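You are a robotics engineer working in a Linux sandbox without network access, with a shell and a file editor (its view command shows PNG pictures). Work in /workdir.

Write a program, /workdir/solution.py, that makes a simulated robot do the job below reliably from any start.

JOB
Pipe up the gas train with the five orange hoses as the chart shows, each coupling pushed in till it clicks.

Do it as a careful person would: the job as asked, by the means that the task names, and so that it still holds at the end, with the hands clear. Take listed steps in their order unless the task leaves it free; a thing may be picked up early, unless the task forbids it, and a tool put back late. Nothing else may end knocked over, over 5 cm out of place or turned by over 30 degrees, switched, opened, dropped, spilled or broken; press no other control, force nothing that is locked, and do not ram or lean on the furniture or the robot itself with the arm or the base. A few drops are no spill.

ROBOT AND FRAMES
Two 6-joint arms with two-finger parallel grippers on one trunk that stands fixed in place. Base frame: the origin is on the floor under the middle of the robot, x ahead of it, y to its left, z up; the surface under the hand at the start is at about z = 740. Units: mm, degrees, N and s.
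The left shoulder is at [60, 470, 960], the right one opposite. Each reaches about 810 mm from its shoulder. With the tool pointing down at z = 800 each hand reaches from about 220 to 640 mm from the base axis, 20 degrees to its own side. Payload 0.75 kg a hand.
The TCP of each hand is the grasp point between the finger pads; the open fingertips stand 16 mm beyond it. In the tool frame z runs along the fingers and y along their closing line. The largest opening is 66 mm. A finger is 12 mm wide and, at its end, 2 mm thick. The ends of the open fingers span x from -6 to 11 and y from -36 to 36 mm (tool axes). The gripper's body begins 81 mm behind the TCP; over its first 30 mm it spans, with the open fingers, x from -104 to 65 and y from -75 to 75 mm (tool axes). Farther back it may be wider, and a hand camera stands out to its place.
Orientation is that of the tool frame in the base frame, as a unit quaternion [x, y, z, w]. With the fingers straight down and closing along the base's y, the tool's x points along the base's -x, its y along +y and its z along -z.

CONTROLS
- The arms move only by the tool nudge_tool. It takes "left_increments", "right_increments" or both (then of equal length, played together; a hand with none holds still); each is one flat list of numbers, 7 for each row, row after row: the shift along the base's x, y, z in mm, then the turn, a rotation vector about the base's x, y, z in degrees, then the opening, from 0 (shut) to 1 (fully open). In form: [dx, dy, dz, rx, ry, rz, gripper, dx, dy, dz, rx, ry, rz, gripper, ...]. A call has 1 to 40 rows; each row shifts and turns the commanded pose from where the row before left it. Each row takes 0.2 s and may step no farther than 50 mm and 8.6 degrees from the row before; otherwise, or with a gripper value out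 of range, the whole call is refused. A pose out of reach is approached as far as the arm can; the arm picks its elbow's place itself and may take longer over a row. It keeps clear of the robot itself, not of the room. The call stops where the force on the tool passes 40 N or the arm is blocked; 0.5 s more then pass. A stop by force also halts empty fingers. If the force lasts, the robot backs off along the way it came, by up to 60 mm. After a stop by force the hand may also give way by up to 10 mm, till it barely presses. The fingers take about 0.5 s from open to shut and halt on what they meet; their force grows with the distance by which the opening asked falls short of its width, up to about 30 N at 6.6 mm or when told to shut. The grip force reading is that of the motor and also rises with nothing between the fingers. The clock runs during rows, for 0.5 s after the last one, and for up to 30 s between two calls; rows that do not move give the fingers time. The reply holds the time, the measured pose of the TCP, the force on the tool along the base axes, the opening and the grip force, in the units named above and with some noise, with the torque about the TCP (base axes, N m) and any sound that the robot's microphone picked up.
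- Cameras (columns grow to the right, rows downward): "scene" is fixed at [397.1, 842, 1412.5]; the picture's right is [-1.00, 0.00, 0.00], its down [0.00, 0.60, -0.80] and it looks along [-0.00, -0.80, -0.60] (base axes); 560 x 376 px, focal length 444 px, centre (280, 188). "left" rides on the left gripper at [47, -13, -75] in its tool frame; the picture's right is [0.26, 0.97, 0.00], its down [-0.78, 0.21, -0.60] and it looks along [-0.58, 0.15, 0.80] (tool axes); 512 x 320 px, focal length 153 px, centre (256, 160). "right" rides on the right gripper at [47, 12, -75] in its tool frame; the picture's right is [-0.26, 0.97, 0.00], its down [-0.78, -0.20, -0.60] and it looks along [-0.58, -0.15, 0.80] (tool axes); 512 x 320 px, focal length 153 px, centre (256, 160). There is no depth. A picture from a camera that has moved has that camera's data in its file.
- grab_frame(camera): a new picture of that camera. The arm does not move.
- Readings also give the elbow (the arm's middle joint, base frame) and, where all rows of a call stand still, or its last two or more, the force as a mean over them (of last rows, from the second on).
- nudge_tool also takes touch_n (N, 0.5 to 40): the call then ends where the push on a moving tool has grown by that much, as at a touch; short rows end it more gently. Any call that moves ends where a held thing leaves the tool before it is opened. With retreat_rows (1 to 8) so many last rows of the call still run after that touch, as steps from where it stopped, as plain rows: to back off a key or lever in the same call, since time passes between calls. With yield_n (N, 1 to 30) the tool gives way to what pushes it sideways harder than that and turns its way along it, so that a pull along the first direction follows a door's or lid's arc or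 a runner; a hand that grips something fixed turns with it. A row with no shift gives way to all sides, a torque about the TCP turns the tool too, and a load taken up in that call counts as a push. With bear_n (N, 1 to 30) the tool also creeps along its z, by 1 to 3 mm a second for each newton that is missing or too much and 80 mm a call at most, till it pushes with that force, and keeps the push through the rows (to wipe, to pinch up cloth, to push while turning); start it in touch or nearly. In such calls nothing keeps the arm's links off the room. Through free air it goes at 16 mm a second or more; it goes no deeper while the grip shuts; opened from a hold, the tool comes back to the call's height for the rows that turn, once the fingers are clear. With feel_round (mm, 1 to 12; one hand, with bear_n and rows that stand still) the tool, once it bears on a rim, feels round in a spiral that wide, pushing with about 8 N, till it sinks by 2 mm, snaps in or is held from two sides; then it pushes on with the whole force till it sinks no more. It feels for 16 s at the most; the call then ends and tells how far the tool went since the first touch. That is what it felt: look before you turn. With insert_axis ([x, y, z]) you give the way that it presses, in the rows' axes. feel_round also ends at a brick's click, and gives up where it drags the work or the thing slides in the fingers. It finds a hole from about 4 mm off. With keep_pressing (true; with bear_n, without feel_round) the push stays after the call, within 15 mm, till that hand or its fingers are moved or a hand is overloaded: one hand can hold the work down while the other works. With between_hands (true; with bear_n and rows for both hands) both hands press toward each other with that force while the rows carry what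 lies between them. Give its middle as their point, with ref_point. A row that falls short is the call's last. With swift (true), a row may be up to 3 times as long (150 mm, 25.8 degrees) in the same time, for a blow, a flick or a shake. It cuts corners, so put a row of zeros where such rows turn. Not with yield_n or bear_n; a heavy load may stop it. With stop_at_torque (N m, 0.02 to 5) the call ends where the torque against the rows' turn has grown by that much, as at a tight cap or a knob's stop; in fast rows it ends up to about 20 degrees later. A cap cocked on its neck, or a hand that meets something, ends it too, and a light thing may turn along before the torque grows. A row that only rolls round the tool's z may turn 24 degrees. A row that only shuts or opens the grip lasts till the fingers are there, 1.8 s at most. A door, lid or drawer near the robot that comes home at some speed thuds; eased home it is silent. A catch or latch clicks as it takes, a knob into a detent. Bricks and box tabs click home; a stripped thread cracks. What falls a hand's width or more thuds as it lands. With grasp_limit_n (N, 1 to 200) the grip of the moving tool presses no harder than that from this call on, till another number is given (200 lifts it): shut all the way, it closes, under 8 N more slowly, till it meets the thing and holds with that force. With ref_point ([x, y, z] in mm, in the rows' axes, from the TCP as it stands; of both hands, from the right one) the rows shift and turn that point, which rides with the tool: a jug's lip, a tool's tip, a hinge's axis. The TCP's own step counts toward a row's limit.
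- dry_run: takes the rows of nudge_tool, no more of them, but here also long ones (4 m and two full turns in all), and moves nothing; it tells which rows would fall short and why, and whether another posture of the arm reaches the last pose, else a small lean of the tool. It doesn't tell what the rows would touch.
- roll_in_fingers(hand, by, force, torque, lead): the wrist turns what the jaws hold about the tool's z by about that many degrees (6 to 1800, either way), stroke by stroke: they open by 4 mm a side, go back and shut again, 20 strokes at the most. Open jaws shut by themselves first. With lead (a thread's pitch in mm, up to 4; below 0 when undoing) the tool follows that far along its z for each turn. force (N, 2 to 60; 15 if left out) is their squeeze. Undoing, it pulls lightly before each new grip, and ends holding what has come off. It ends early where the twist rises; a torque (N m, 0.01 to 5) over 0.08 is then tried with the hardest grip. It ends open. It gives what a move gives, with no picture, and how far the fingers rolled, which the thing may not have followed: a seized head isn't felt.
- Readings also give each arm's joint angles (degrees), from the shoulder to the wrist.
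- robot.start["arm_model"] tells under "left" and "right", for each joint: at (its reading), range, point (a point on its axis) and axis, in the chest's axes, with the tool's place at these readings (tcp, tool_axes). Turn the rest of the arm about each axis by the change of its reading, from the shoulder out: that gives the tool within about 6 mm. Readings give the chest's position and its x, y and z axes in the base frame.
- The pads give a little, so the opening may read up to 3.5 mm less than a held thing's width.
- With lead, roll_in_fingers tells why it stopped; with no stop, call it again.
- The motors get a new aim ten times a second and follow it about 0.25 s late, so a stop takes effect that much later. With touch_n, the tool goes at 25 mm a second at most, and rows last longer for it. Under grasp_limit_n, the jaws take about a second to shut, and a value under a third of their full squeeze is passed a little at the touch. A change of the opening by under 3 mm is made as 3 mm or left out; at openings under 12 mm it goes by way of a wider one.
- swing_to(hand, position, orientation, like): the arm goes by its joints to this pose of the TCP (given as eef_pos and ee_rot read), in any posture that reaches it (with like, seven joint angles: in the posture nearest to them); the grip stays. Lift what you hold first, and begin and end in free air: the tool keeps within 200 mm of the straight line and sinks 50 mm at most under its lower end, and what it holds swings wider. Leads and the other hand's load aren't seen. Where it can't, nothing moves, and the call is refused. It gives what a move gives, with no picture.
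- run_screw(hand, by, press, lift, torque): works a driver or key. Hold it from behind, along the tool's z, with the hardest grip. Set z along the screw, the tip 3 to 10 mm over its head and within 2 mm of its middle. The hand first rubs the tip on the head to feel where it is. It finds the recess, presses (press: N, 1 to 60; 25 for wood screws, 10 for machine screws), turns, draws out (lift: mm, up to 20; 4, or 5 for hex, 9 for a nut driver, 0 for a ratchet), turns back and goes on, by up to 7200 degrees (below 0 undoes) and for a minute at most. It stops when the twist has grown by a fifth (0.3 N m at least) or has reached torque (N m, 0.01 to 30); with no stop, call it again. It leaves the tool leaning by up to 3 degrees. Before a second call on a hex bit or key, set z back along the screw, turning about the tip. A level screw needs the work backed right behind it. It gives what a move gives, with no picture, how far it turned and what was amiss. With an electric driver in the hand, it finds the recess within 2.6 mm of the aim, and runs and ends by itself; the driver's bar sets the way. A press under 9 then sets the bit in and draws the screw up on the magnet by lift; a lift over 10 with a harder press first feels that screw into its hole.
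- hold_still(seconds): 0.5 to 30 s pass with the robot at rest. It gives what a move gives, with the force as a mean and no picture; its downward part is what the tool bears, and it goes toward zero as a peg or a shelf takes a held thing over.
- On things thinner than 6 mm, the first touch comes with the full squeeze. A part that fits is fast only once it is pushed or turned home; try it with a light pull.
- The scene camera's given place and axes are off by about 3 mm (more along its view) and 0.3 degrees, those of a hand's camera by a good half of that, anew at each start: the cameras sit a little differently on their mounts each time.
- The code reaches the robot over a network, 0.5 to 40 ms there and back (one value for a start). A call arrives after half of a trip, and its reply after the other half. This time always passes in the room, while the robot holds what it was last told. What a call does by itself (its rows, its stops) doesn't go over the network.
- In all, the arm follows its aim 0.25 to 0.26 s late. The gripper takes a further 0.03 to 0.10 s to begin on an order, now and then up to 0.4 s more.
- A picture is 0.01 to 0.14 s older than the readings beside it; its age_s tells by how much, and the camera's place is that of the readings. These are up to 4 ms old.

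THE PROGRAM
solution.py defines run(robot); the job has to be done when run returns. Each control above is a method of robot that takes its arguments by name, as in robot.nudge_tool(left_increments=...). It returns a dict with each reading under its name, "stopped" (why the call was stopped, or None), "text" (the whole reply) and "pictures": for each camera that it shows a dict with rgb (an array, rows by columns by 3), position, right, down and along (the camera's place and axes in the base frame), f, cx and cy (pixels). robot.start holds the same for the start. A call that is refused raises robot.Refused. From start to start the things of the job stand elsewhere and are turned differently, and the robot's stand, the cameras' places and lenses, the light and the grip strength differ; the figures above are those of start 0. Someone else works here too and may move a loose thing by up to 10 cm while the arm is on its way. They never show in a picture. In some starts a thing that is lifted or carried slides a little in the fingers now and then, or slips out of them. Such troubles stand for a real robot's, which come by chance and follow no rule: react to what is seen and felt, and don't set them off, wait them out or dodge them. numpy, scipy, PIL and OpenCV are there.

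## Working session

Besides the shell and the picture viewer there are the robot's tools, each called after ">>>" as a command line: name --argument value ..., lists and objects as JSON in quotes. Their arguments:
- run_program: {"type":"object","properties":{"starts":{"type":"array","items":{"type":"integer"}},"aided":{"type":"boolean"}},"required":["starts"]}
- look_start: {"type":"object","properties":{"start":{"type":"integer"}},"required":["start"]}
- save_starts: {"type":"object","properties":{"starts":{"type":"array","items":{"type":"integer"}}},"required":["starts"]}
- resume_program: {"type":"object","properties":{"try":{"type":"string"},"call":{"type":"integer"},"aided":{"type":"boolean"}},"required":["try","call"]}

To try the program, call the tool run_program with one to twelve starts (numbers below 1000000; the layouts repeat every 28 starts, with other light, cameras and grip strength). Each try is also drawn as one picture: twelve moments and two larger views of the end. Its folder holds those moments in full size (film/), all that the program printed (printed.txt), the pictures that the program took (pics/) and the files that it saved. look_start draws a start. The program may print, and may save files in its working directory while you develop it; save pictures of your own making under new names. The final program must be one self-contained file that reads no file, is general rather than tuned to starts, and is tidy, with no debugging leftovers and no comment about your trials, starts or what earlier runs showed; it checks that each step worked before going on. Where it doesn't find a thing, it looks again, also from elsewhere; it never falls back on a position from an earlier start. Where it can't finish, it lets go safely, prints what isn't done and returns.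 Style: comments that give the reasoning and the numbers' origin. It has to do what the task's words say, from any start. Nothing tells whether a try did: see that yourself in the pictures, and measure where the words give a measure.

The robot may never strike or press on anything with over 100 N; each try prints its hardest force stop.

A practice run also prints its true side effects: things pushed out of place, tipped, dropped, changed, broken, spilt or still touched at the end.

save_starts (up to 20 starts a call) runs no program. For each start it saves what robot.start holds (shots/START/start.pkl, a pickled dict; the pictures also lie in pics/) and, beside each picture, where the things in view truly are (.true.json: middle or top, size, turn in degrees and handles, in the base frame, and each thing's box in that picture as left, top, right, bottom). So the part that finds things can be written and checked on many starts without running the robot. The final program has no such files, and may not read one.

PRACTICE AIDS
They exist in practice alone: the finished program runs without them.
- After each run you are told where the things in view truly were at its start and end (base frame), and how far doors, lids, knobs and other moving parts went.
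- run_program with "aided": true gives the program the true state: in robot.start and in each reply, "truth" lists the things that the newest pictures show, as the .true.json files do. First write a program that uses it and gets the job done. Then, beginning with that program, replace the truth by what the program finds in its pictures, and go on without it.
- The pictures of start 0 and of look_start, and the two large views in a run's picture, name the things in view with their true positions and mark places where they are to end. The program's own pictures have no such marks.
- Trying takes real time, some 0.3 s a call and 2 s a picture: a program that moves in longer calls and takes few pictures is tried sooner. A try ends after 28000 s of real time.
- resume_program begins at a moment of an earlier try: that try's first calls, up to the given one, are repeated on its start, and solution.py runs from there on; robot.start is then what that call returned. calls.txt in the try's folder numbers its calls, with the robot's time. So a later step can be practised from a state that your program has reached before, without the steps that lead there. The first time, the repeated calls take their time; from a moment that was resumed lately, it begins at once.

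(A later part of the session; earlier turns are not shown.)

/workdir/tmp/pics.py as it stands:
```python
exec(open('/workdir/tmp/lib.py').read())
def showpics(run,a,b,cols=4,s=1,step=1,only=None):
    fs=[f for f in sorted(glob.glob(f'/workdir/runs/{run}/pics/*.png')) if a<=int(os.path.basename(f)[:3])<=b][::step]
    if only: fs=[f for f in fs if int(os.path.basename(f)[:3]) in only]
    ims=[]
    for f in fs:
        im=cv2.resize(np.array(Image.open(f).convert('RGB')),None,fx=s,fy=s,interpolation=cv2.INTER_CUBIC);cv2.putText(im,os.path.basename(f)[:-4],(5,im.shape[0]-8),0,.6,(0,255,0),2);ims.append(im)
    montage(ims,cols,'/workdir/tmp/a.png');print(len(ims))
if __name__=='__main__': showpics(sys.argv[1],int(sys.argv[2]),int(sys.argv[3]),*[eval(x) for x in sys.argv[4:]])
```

View /workdir/tmp/a.png

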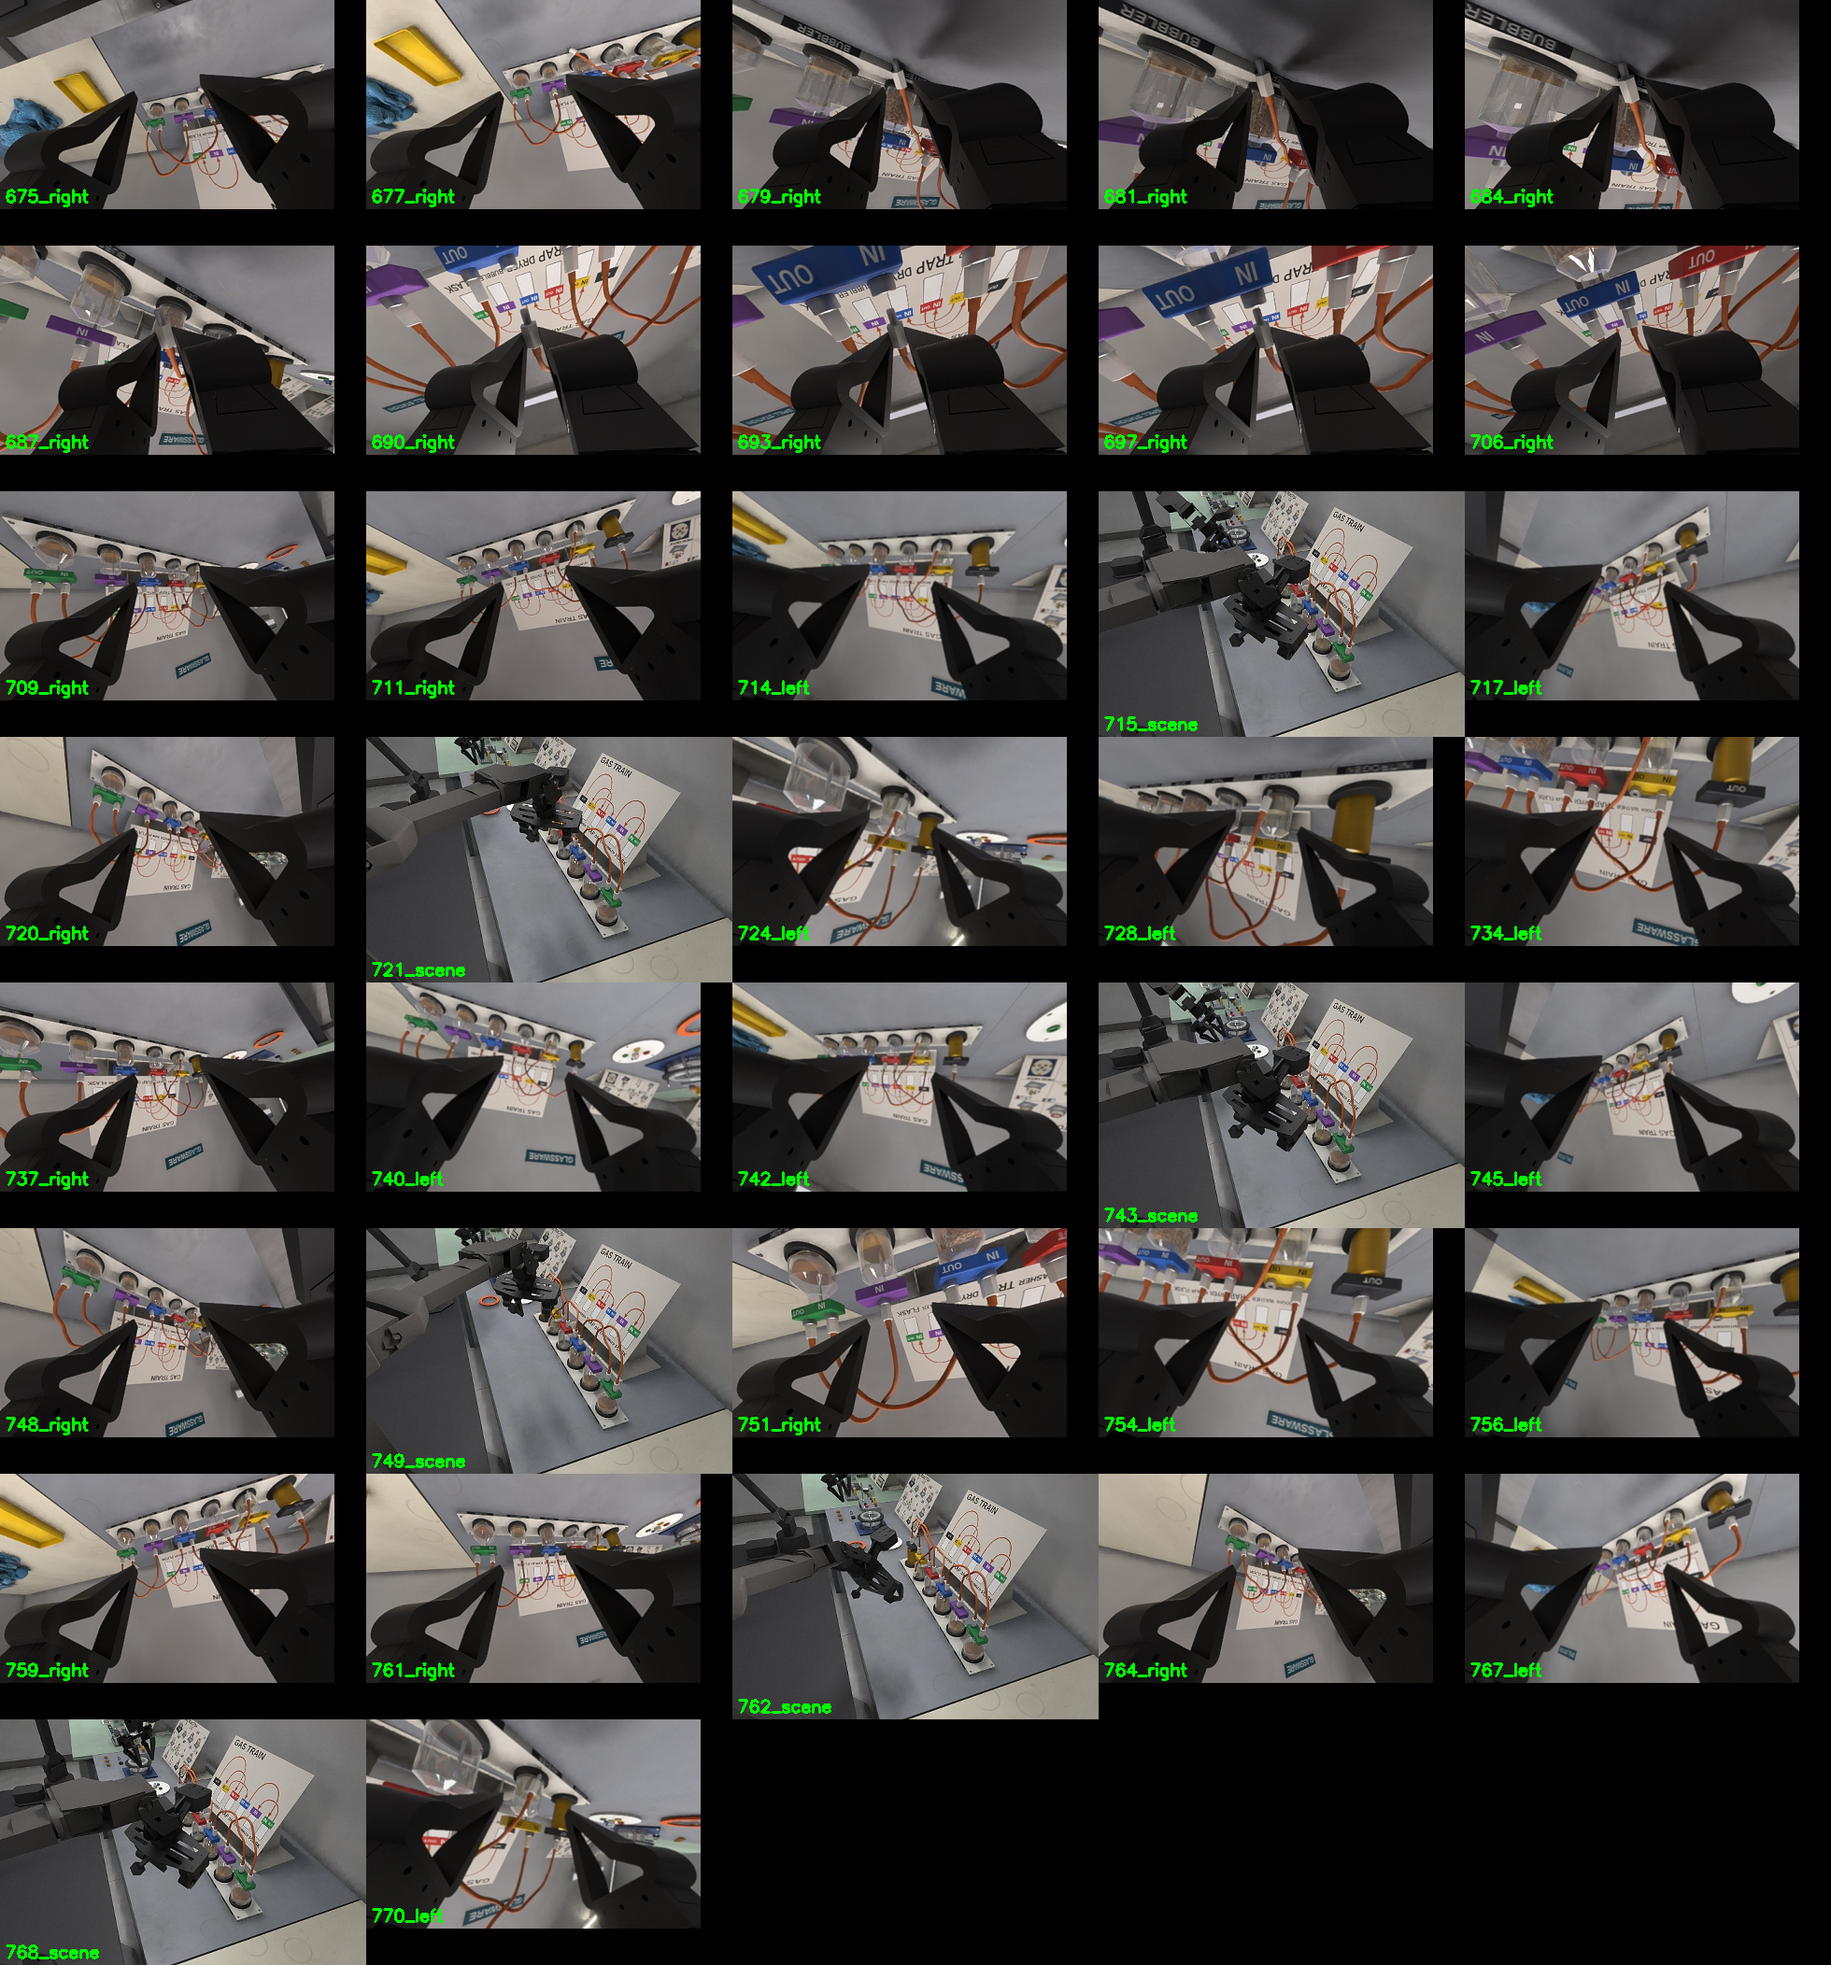

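```bash
cd /workdir && python tmp/pics.py 037_start69964 528 672 5 0.7
```

```text
32
```

View /workdir/tmp/a.png

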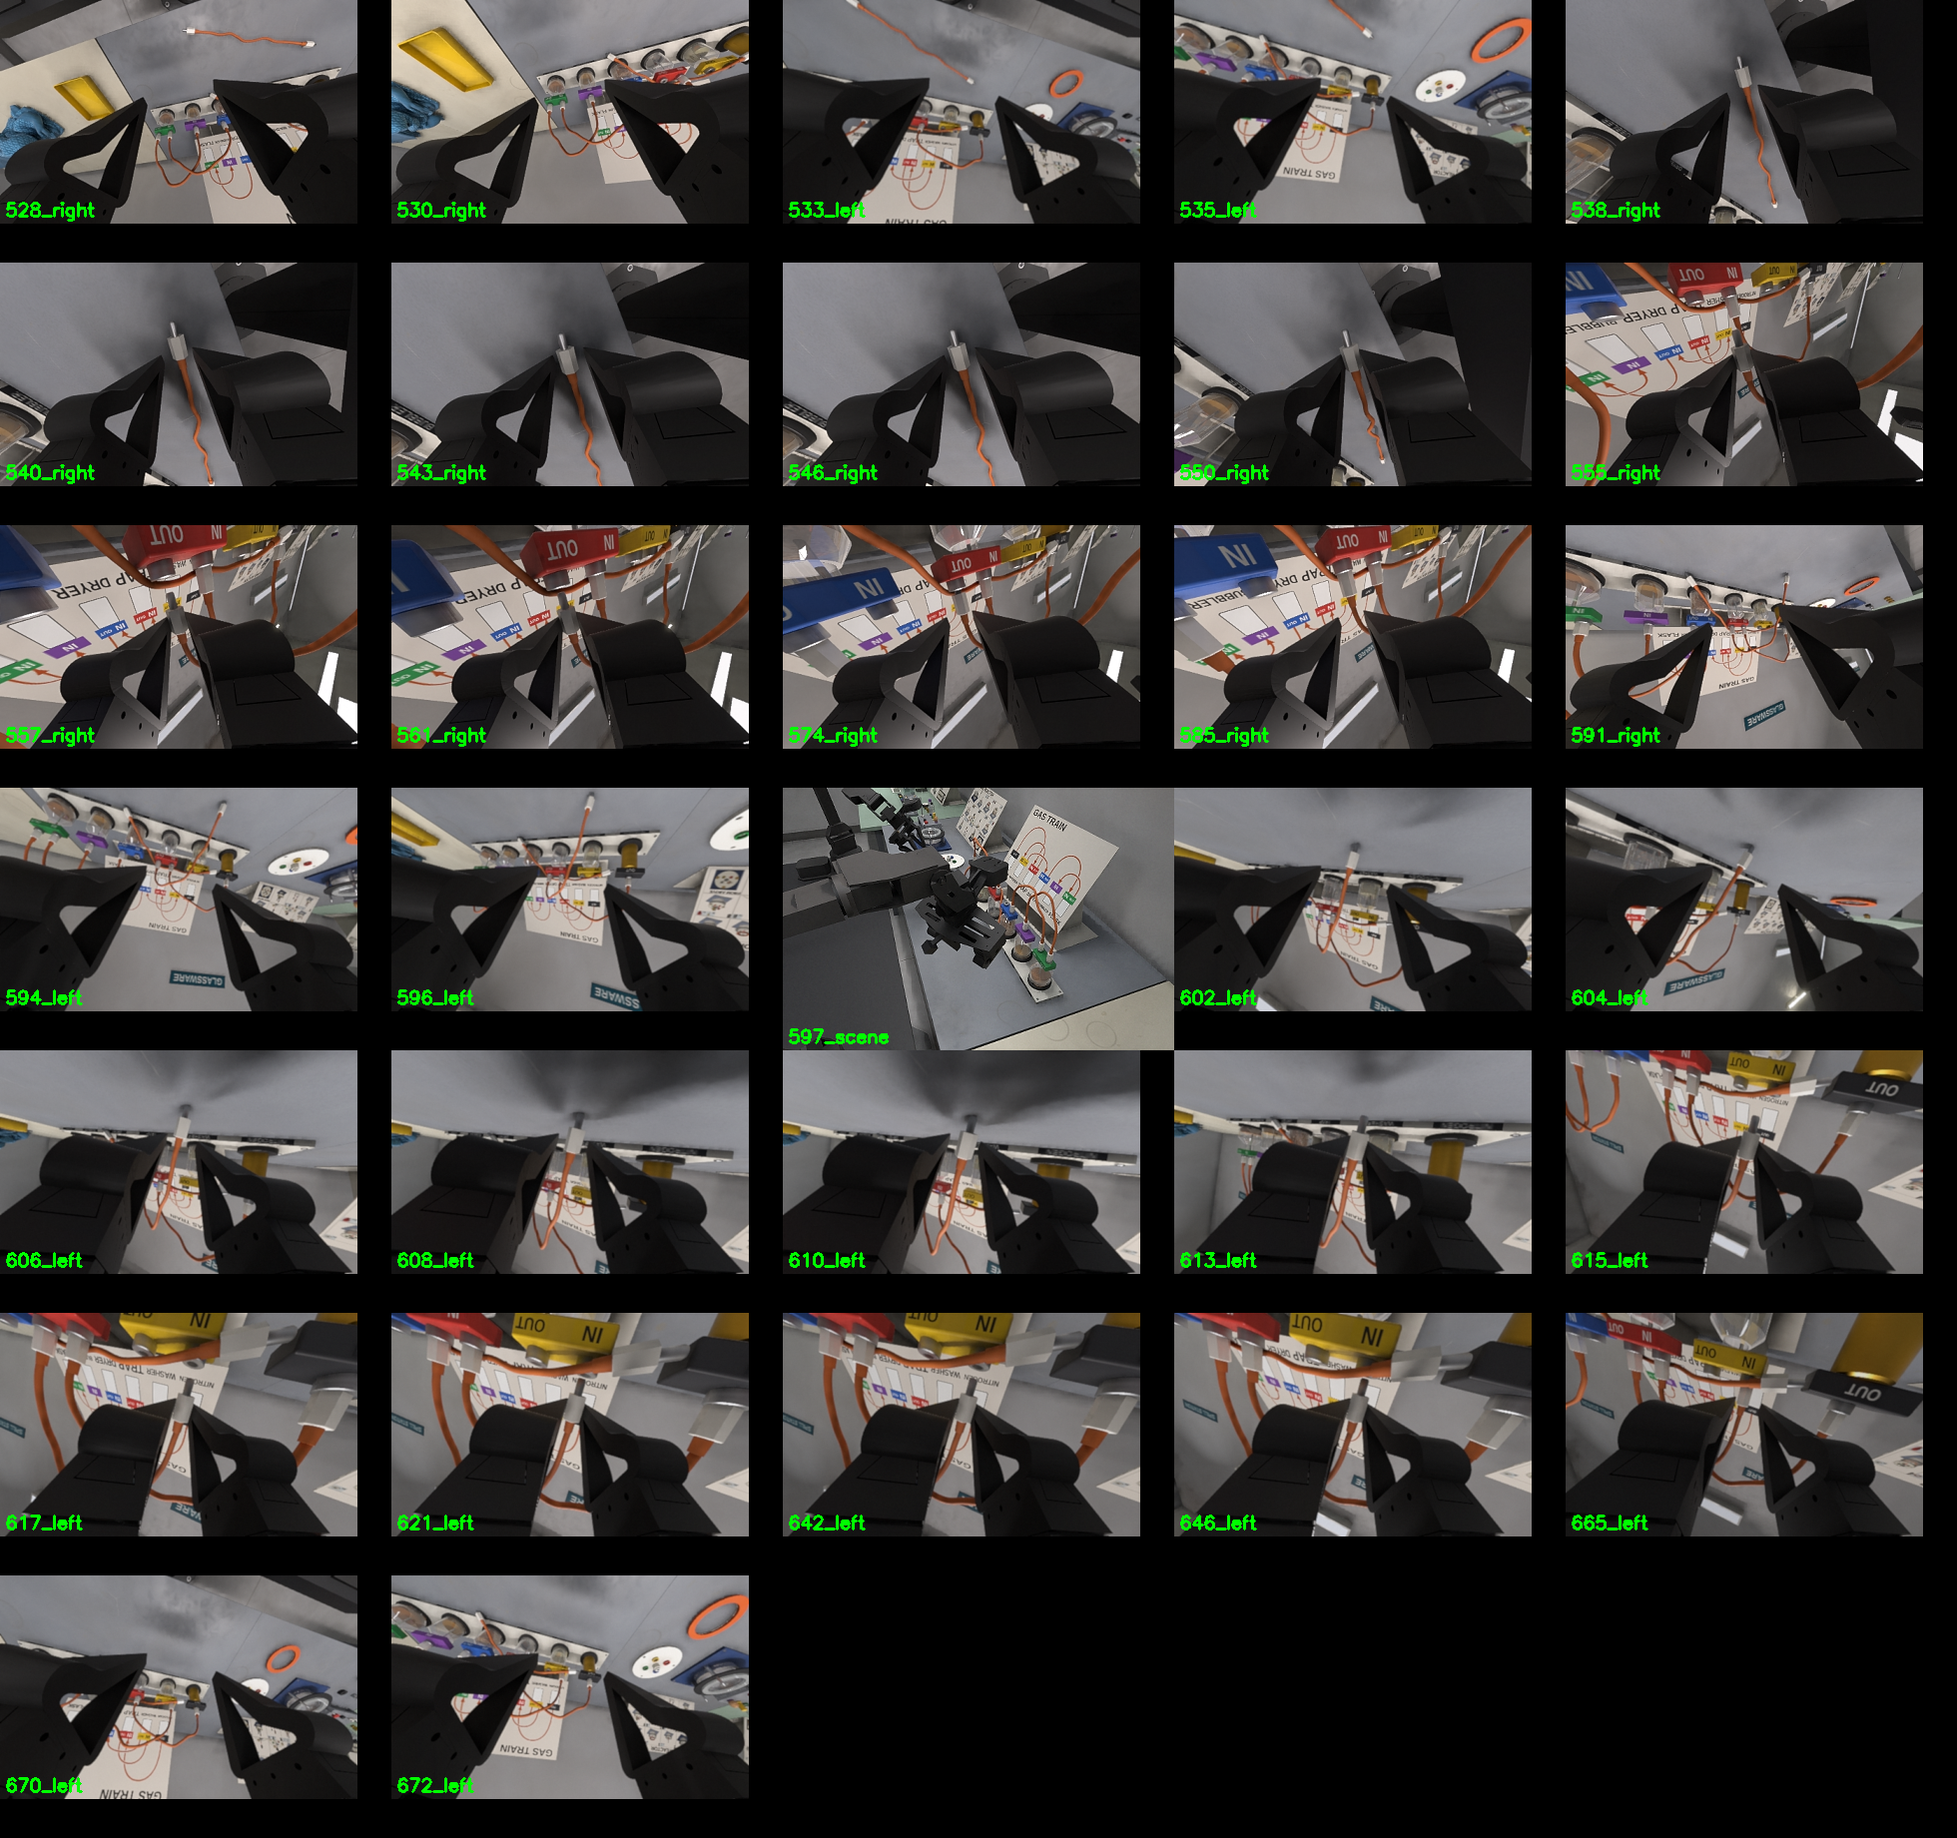

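```bash
cd /workdir && python tmp/pics.py 037_start69964 256 470 6 0.6 1 "[256,259,262,264,267,269,271,275,278,280,285,299,302,304,306,307,309,313,317,319,323,330,332,334,335,337,342,344,346,348,351,353,355,403,409,411,414,416,419,421,427,431,434,436,440,456,461,464,466,467,469]"
```

```text
51
```

View /workdir/tmp/a.png

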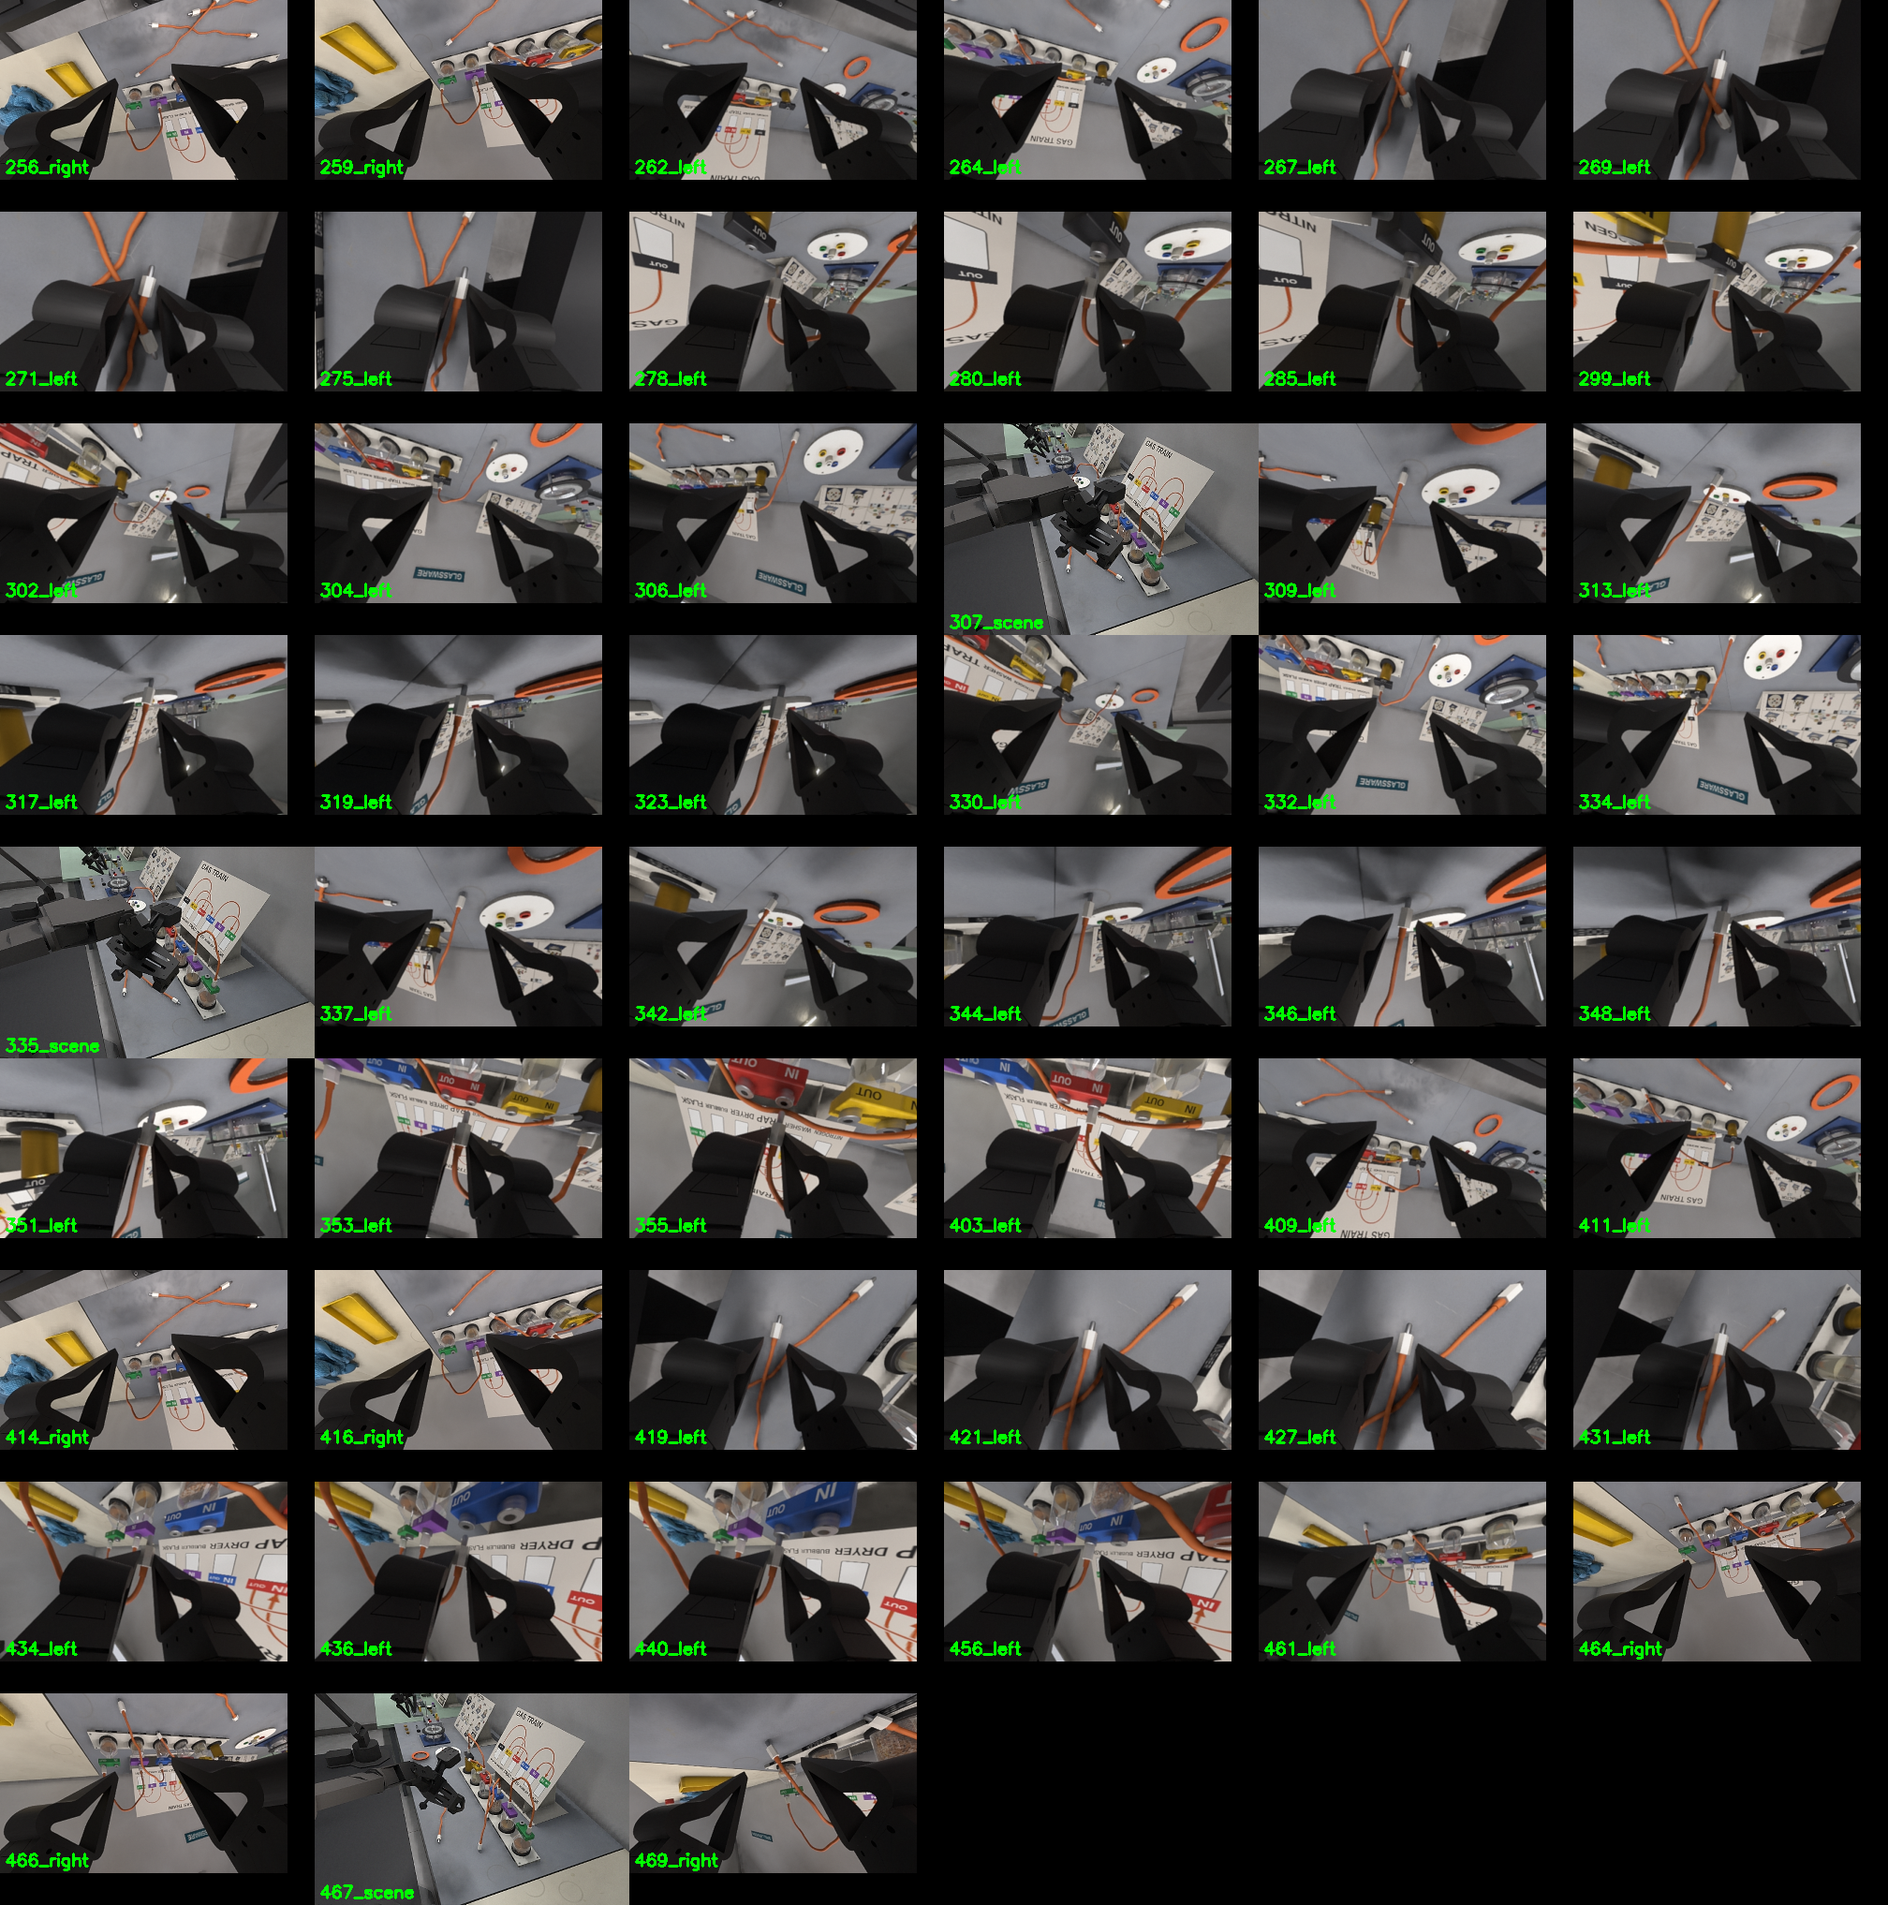

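```bash
cd /workdir && python tmp/pics.py 037_start69964 35 149 4 0.9; sed -n 55,140p runs/037_start69964/calls.txt | awk '{printf "%s:%s:%s ", $1,$2,substr($4,1,2)} END {print ""}'; cat runs/037_start69964/pics/089_left.json | head -c 600
```

```text
18
55:70.8:nu 56:73.2:nu 57:73.2:gr 58:75.6:nu 59:77.3:nu 60:79.2:nu 61:81.2:nu 62:83.5:nu 63:85.2:nu 64:87.1:nu 65:88.6:nu 66:90.7:nu 67:92.8:nu 68:94.5:nu 69:96.5:nu 70:98.4:nu 71:100.1:nu 72:102.0:nu 73:102.9:nu 74:102.9:gr 75:104.6:nu 76:106.7:nu 77:108.8:nu 78:108.8:gr 79:110.7:nu 80:113.0:nu 81:115.3:nu 82:117.0:nu 83:119.0:nu 84:120.7:nu 85:122.4:nu 86:124.3:nu 87:125.8:nu 88:127.9:nu 89:130.1:nu 90:131.8:nu 91:133.7:nu 92:136.0:nu 93:138.3:nu 94:140.0:nu 95:141.3:nu 96:143.2:nu 97:144.7:nu 98:146.2:nu 99:147.7:nu 100:149.2:nu 101:150.7:nu 102:152.1:nu 103:152.1:gr 104:153.5:nu 105:158.1:nu 106:159.4:nu 107:159.4:gr 108:160.8:nu 109:163.3:nu 110:164.6:nu 111:165.3:sw 112:167.1:nu 113:167.1:gr 114:168.9:nu 115:170.3:sw 116:171.1:sw 117:174.0:nu 118:174.0:gr 119:175.4:nu 120:175.4:gr 121:177.6:nu 122:179.9:nu 123:179.9:gr 124:181.3:nu 125:181.3:gr 126:192.8:nu 127:192.8:gr 128:194.1:nu 129:194.1:gr 130:195.1:nu 131:195.1:gr 132:196.2:nu 133:197.7:nu 134:199.2:nu 135:199.2:gr 136:202.2:nu 137:203.4:sw 138:204.9:nu 139:207.2:nu 140:207.2:gr 
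{"position": [472.6, 258.9, 915.6], "right": [0.5207, 0.815, -0.254], "down": [0.0743, 0.2532, 0.9645], "along": [0.8505, -0.5211, 0.0713], "f": 152.8, "cx": 256.0, "cy": 160.0, "age_s": 0.024}
```

View /workdir/tmp/a.png

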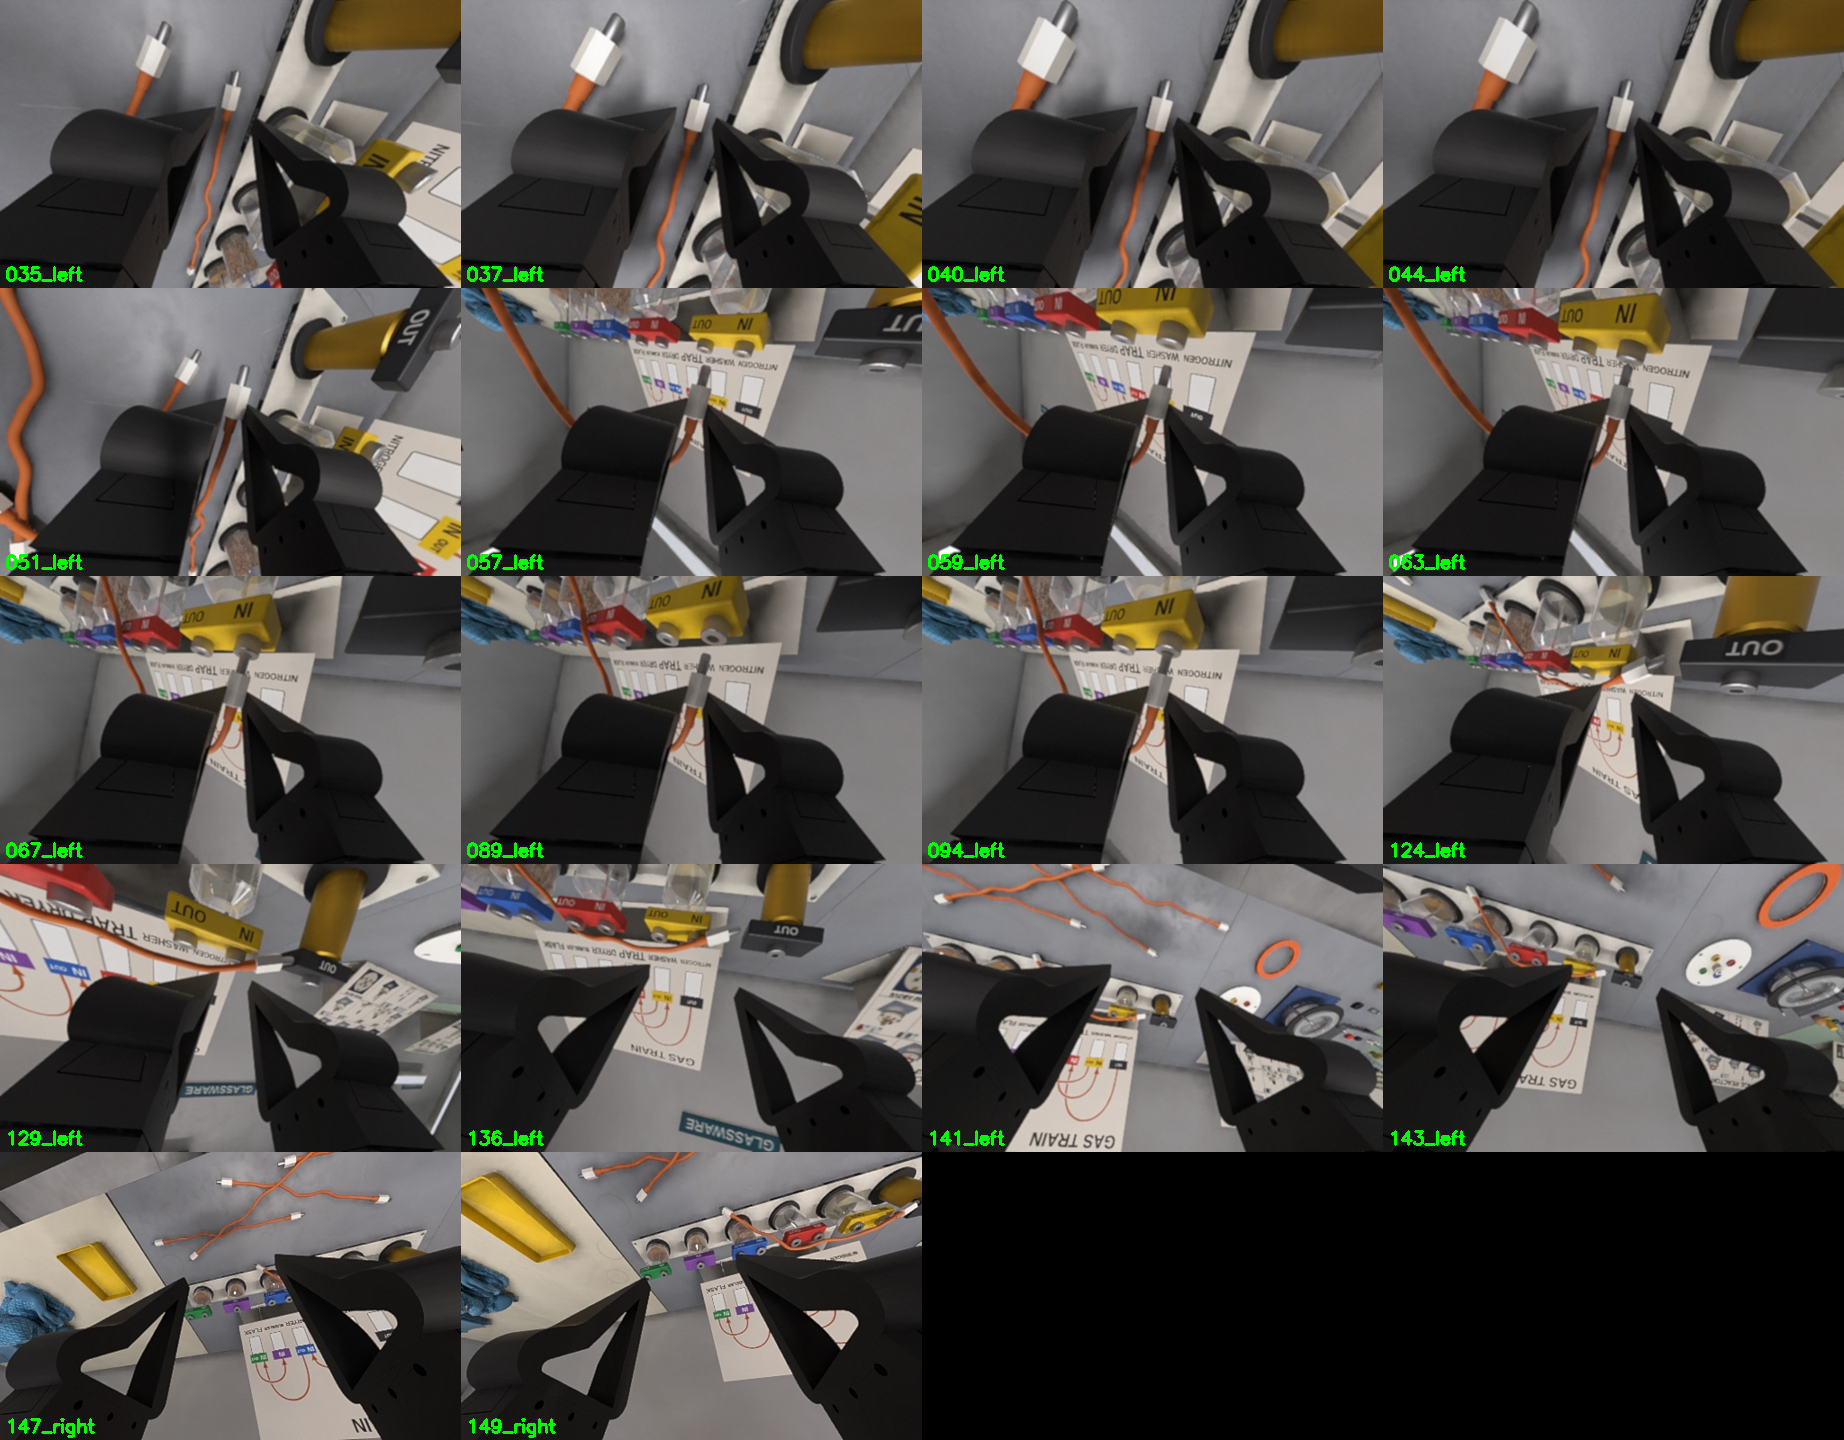

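```bash
cd /workdir && python tmp/pics.py 037_start57996 24 392 6 0.6 1 "[24,29,32,35,38,42,44,50,56,65,203,206,208,209,211,216,222,224,226,229,232,254,256,259,261,264,266,268,281,283,286,288,291,293,295,299,325,327,329,330,373,375,378,380,382,385,387,391]"
```

```text
48
```

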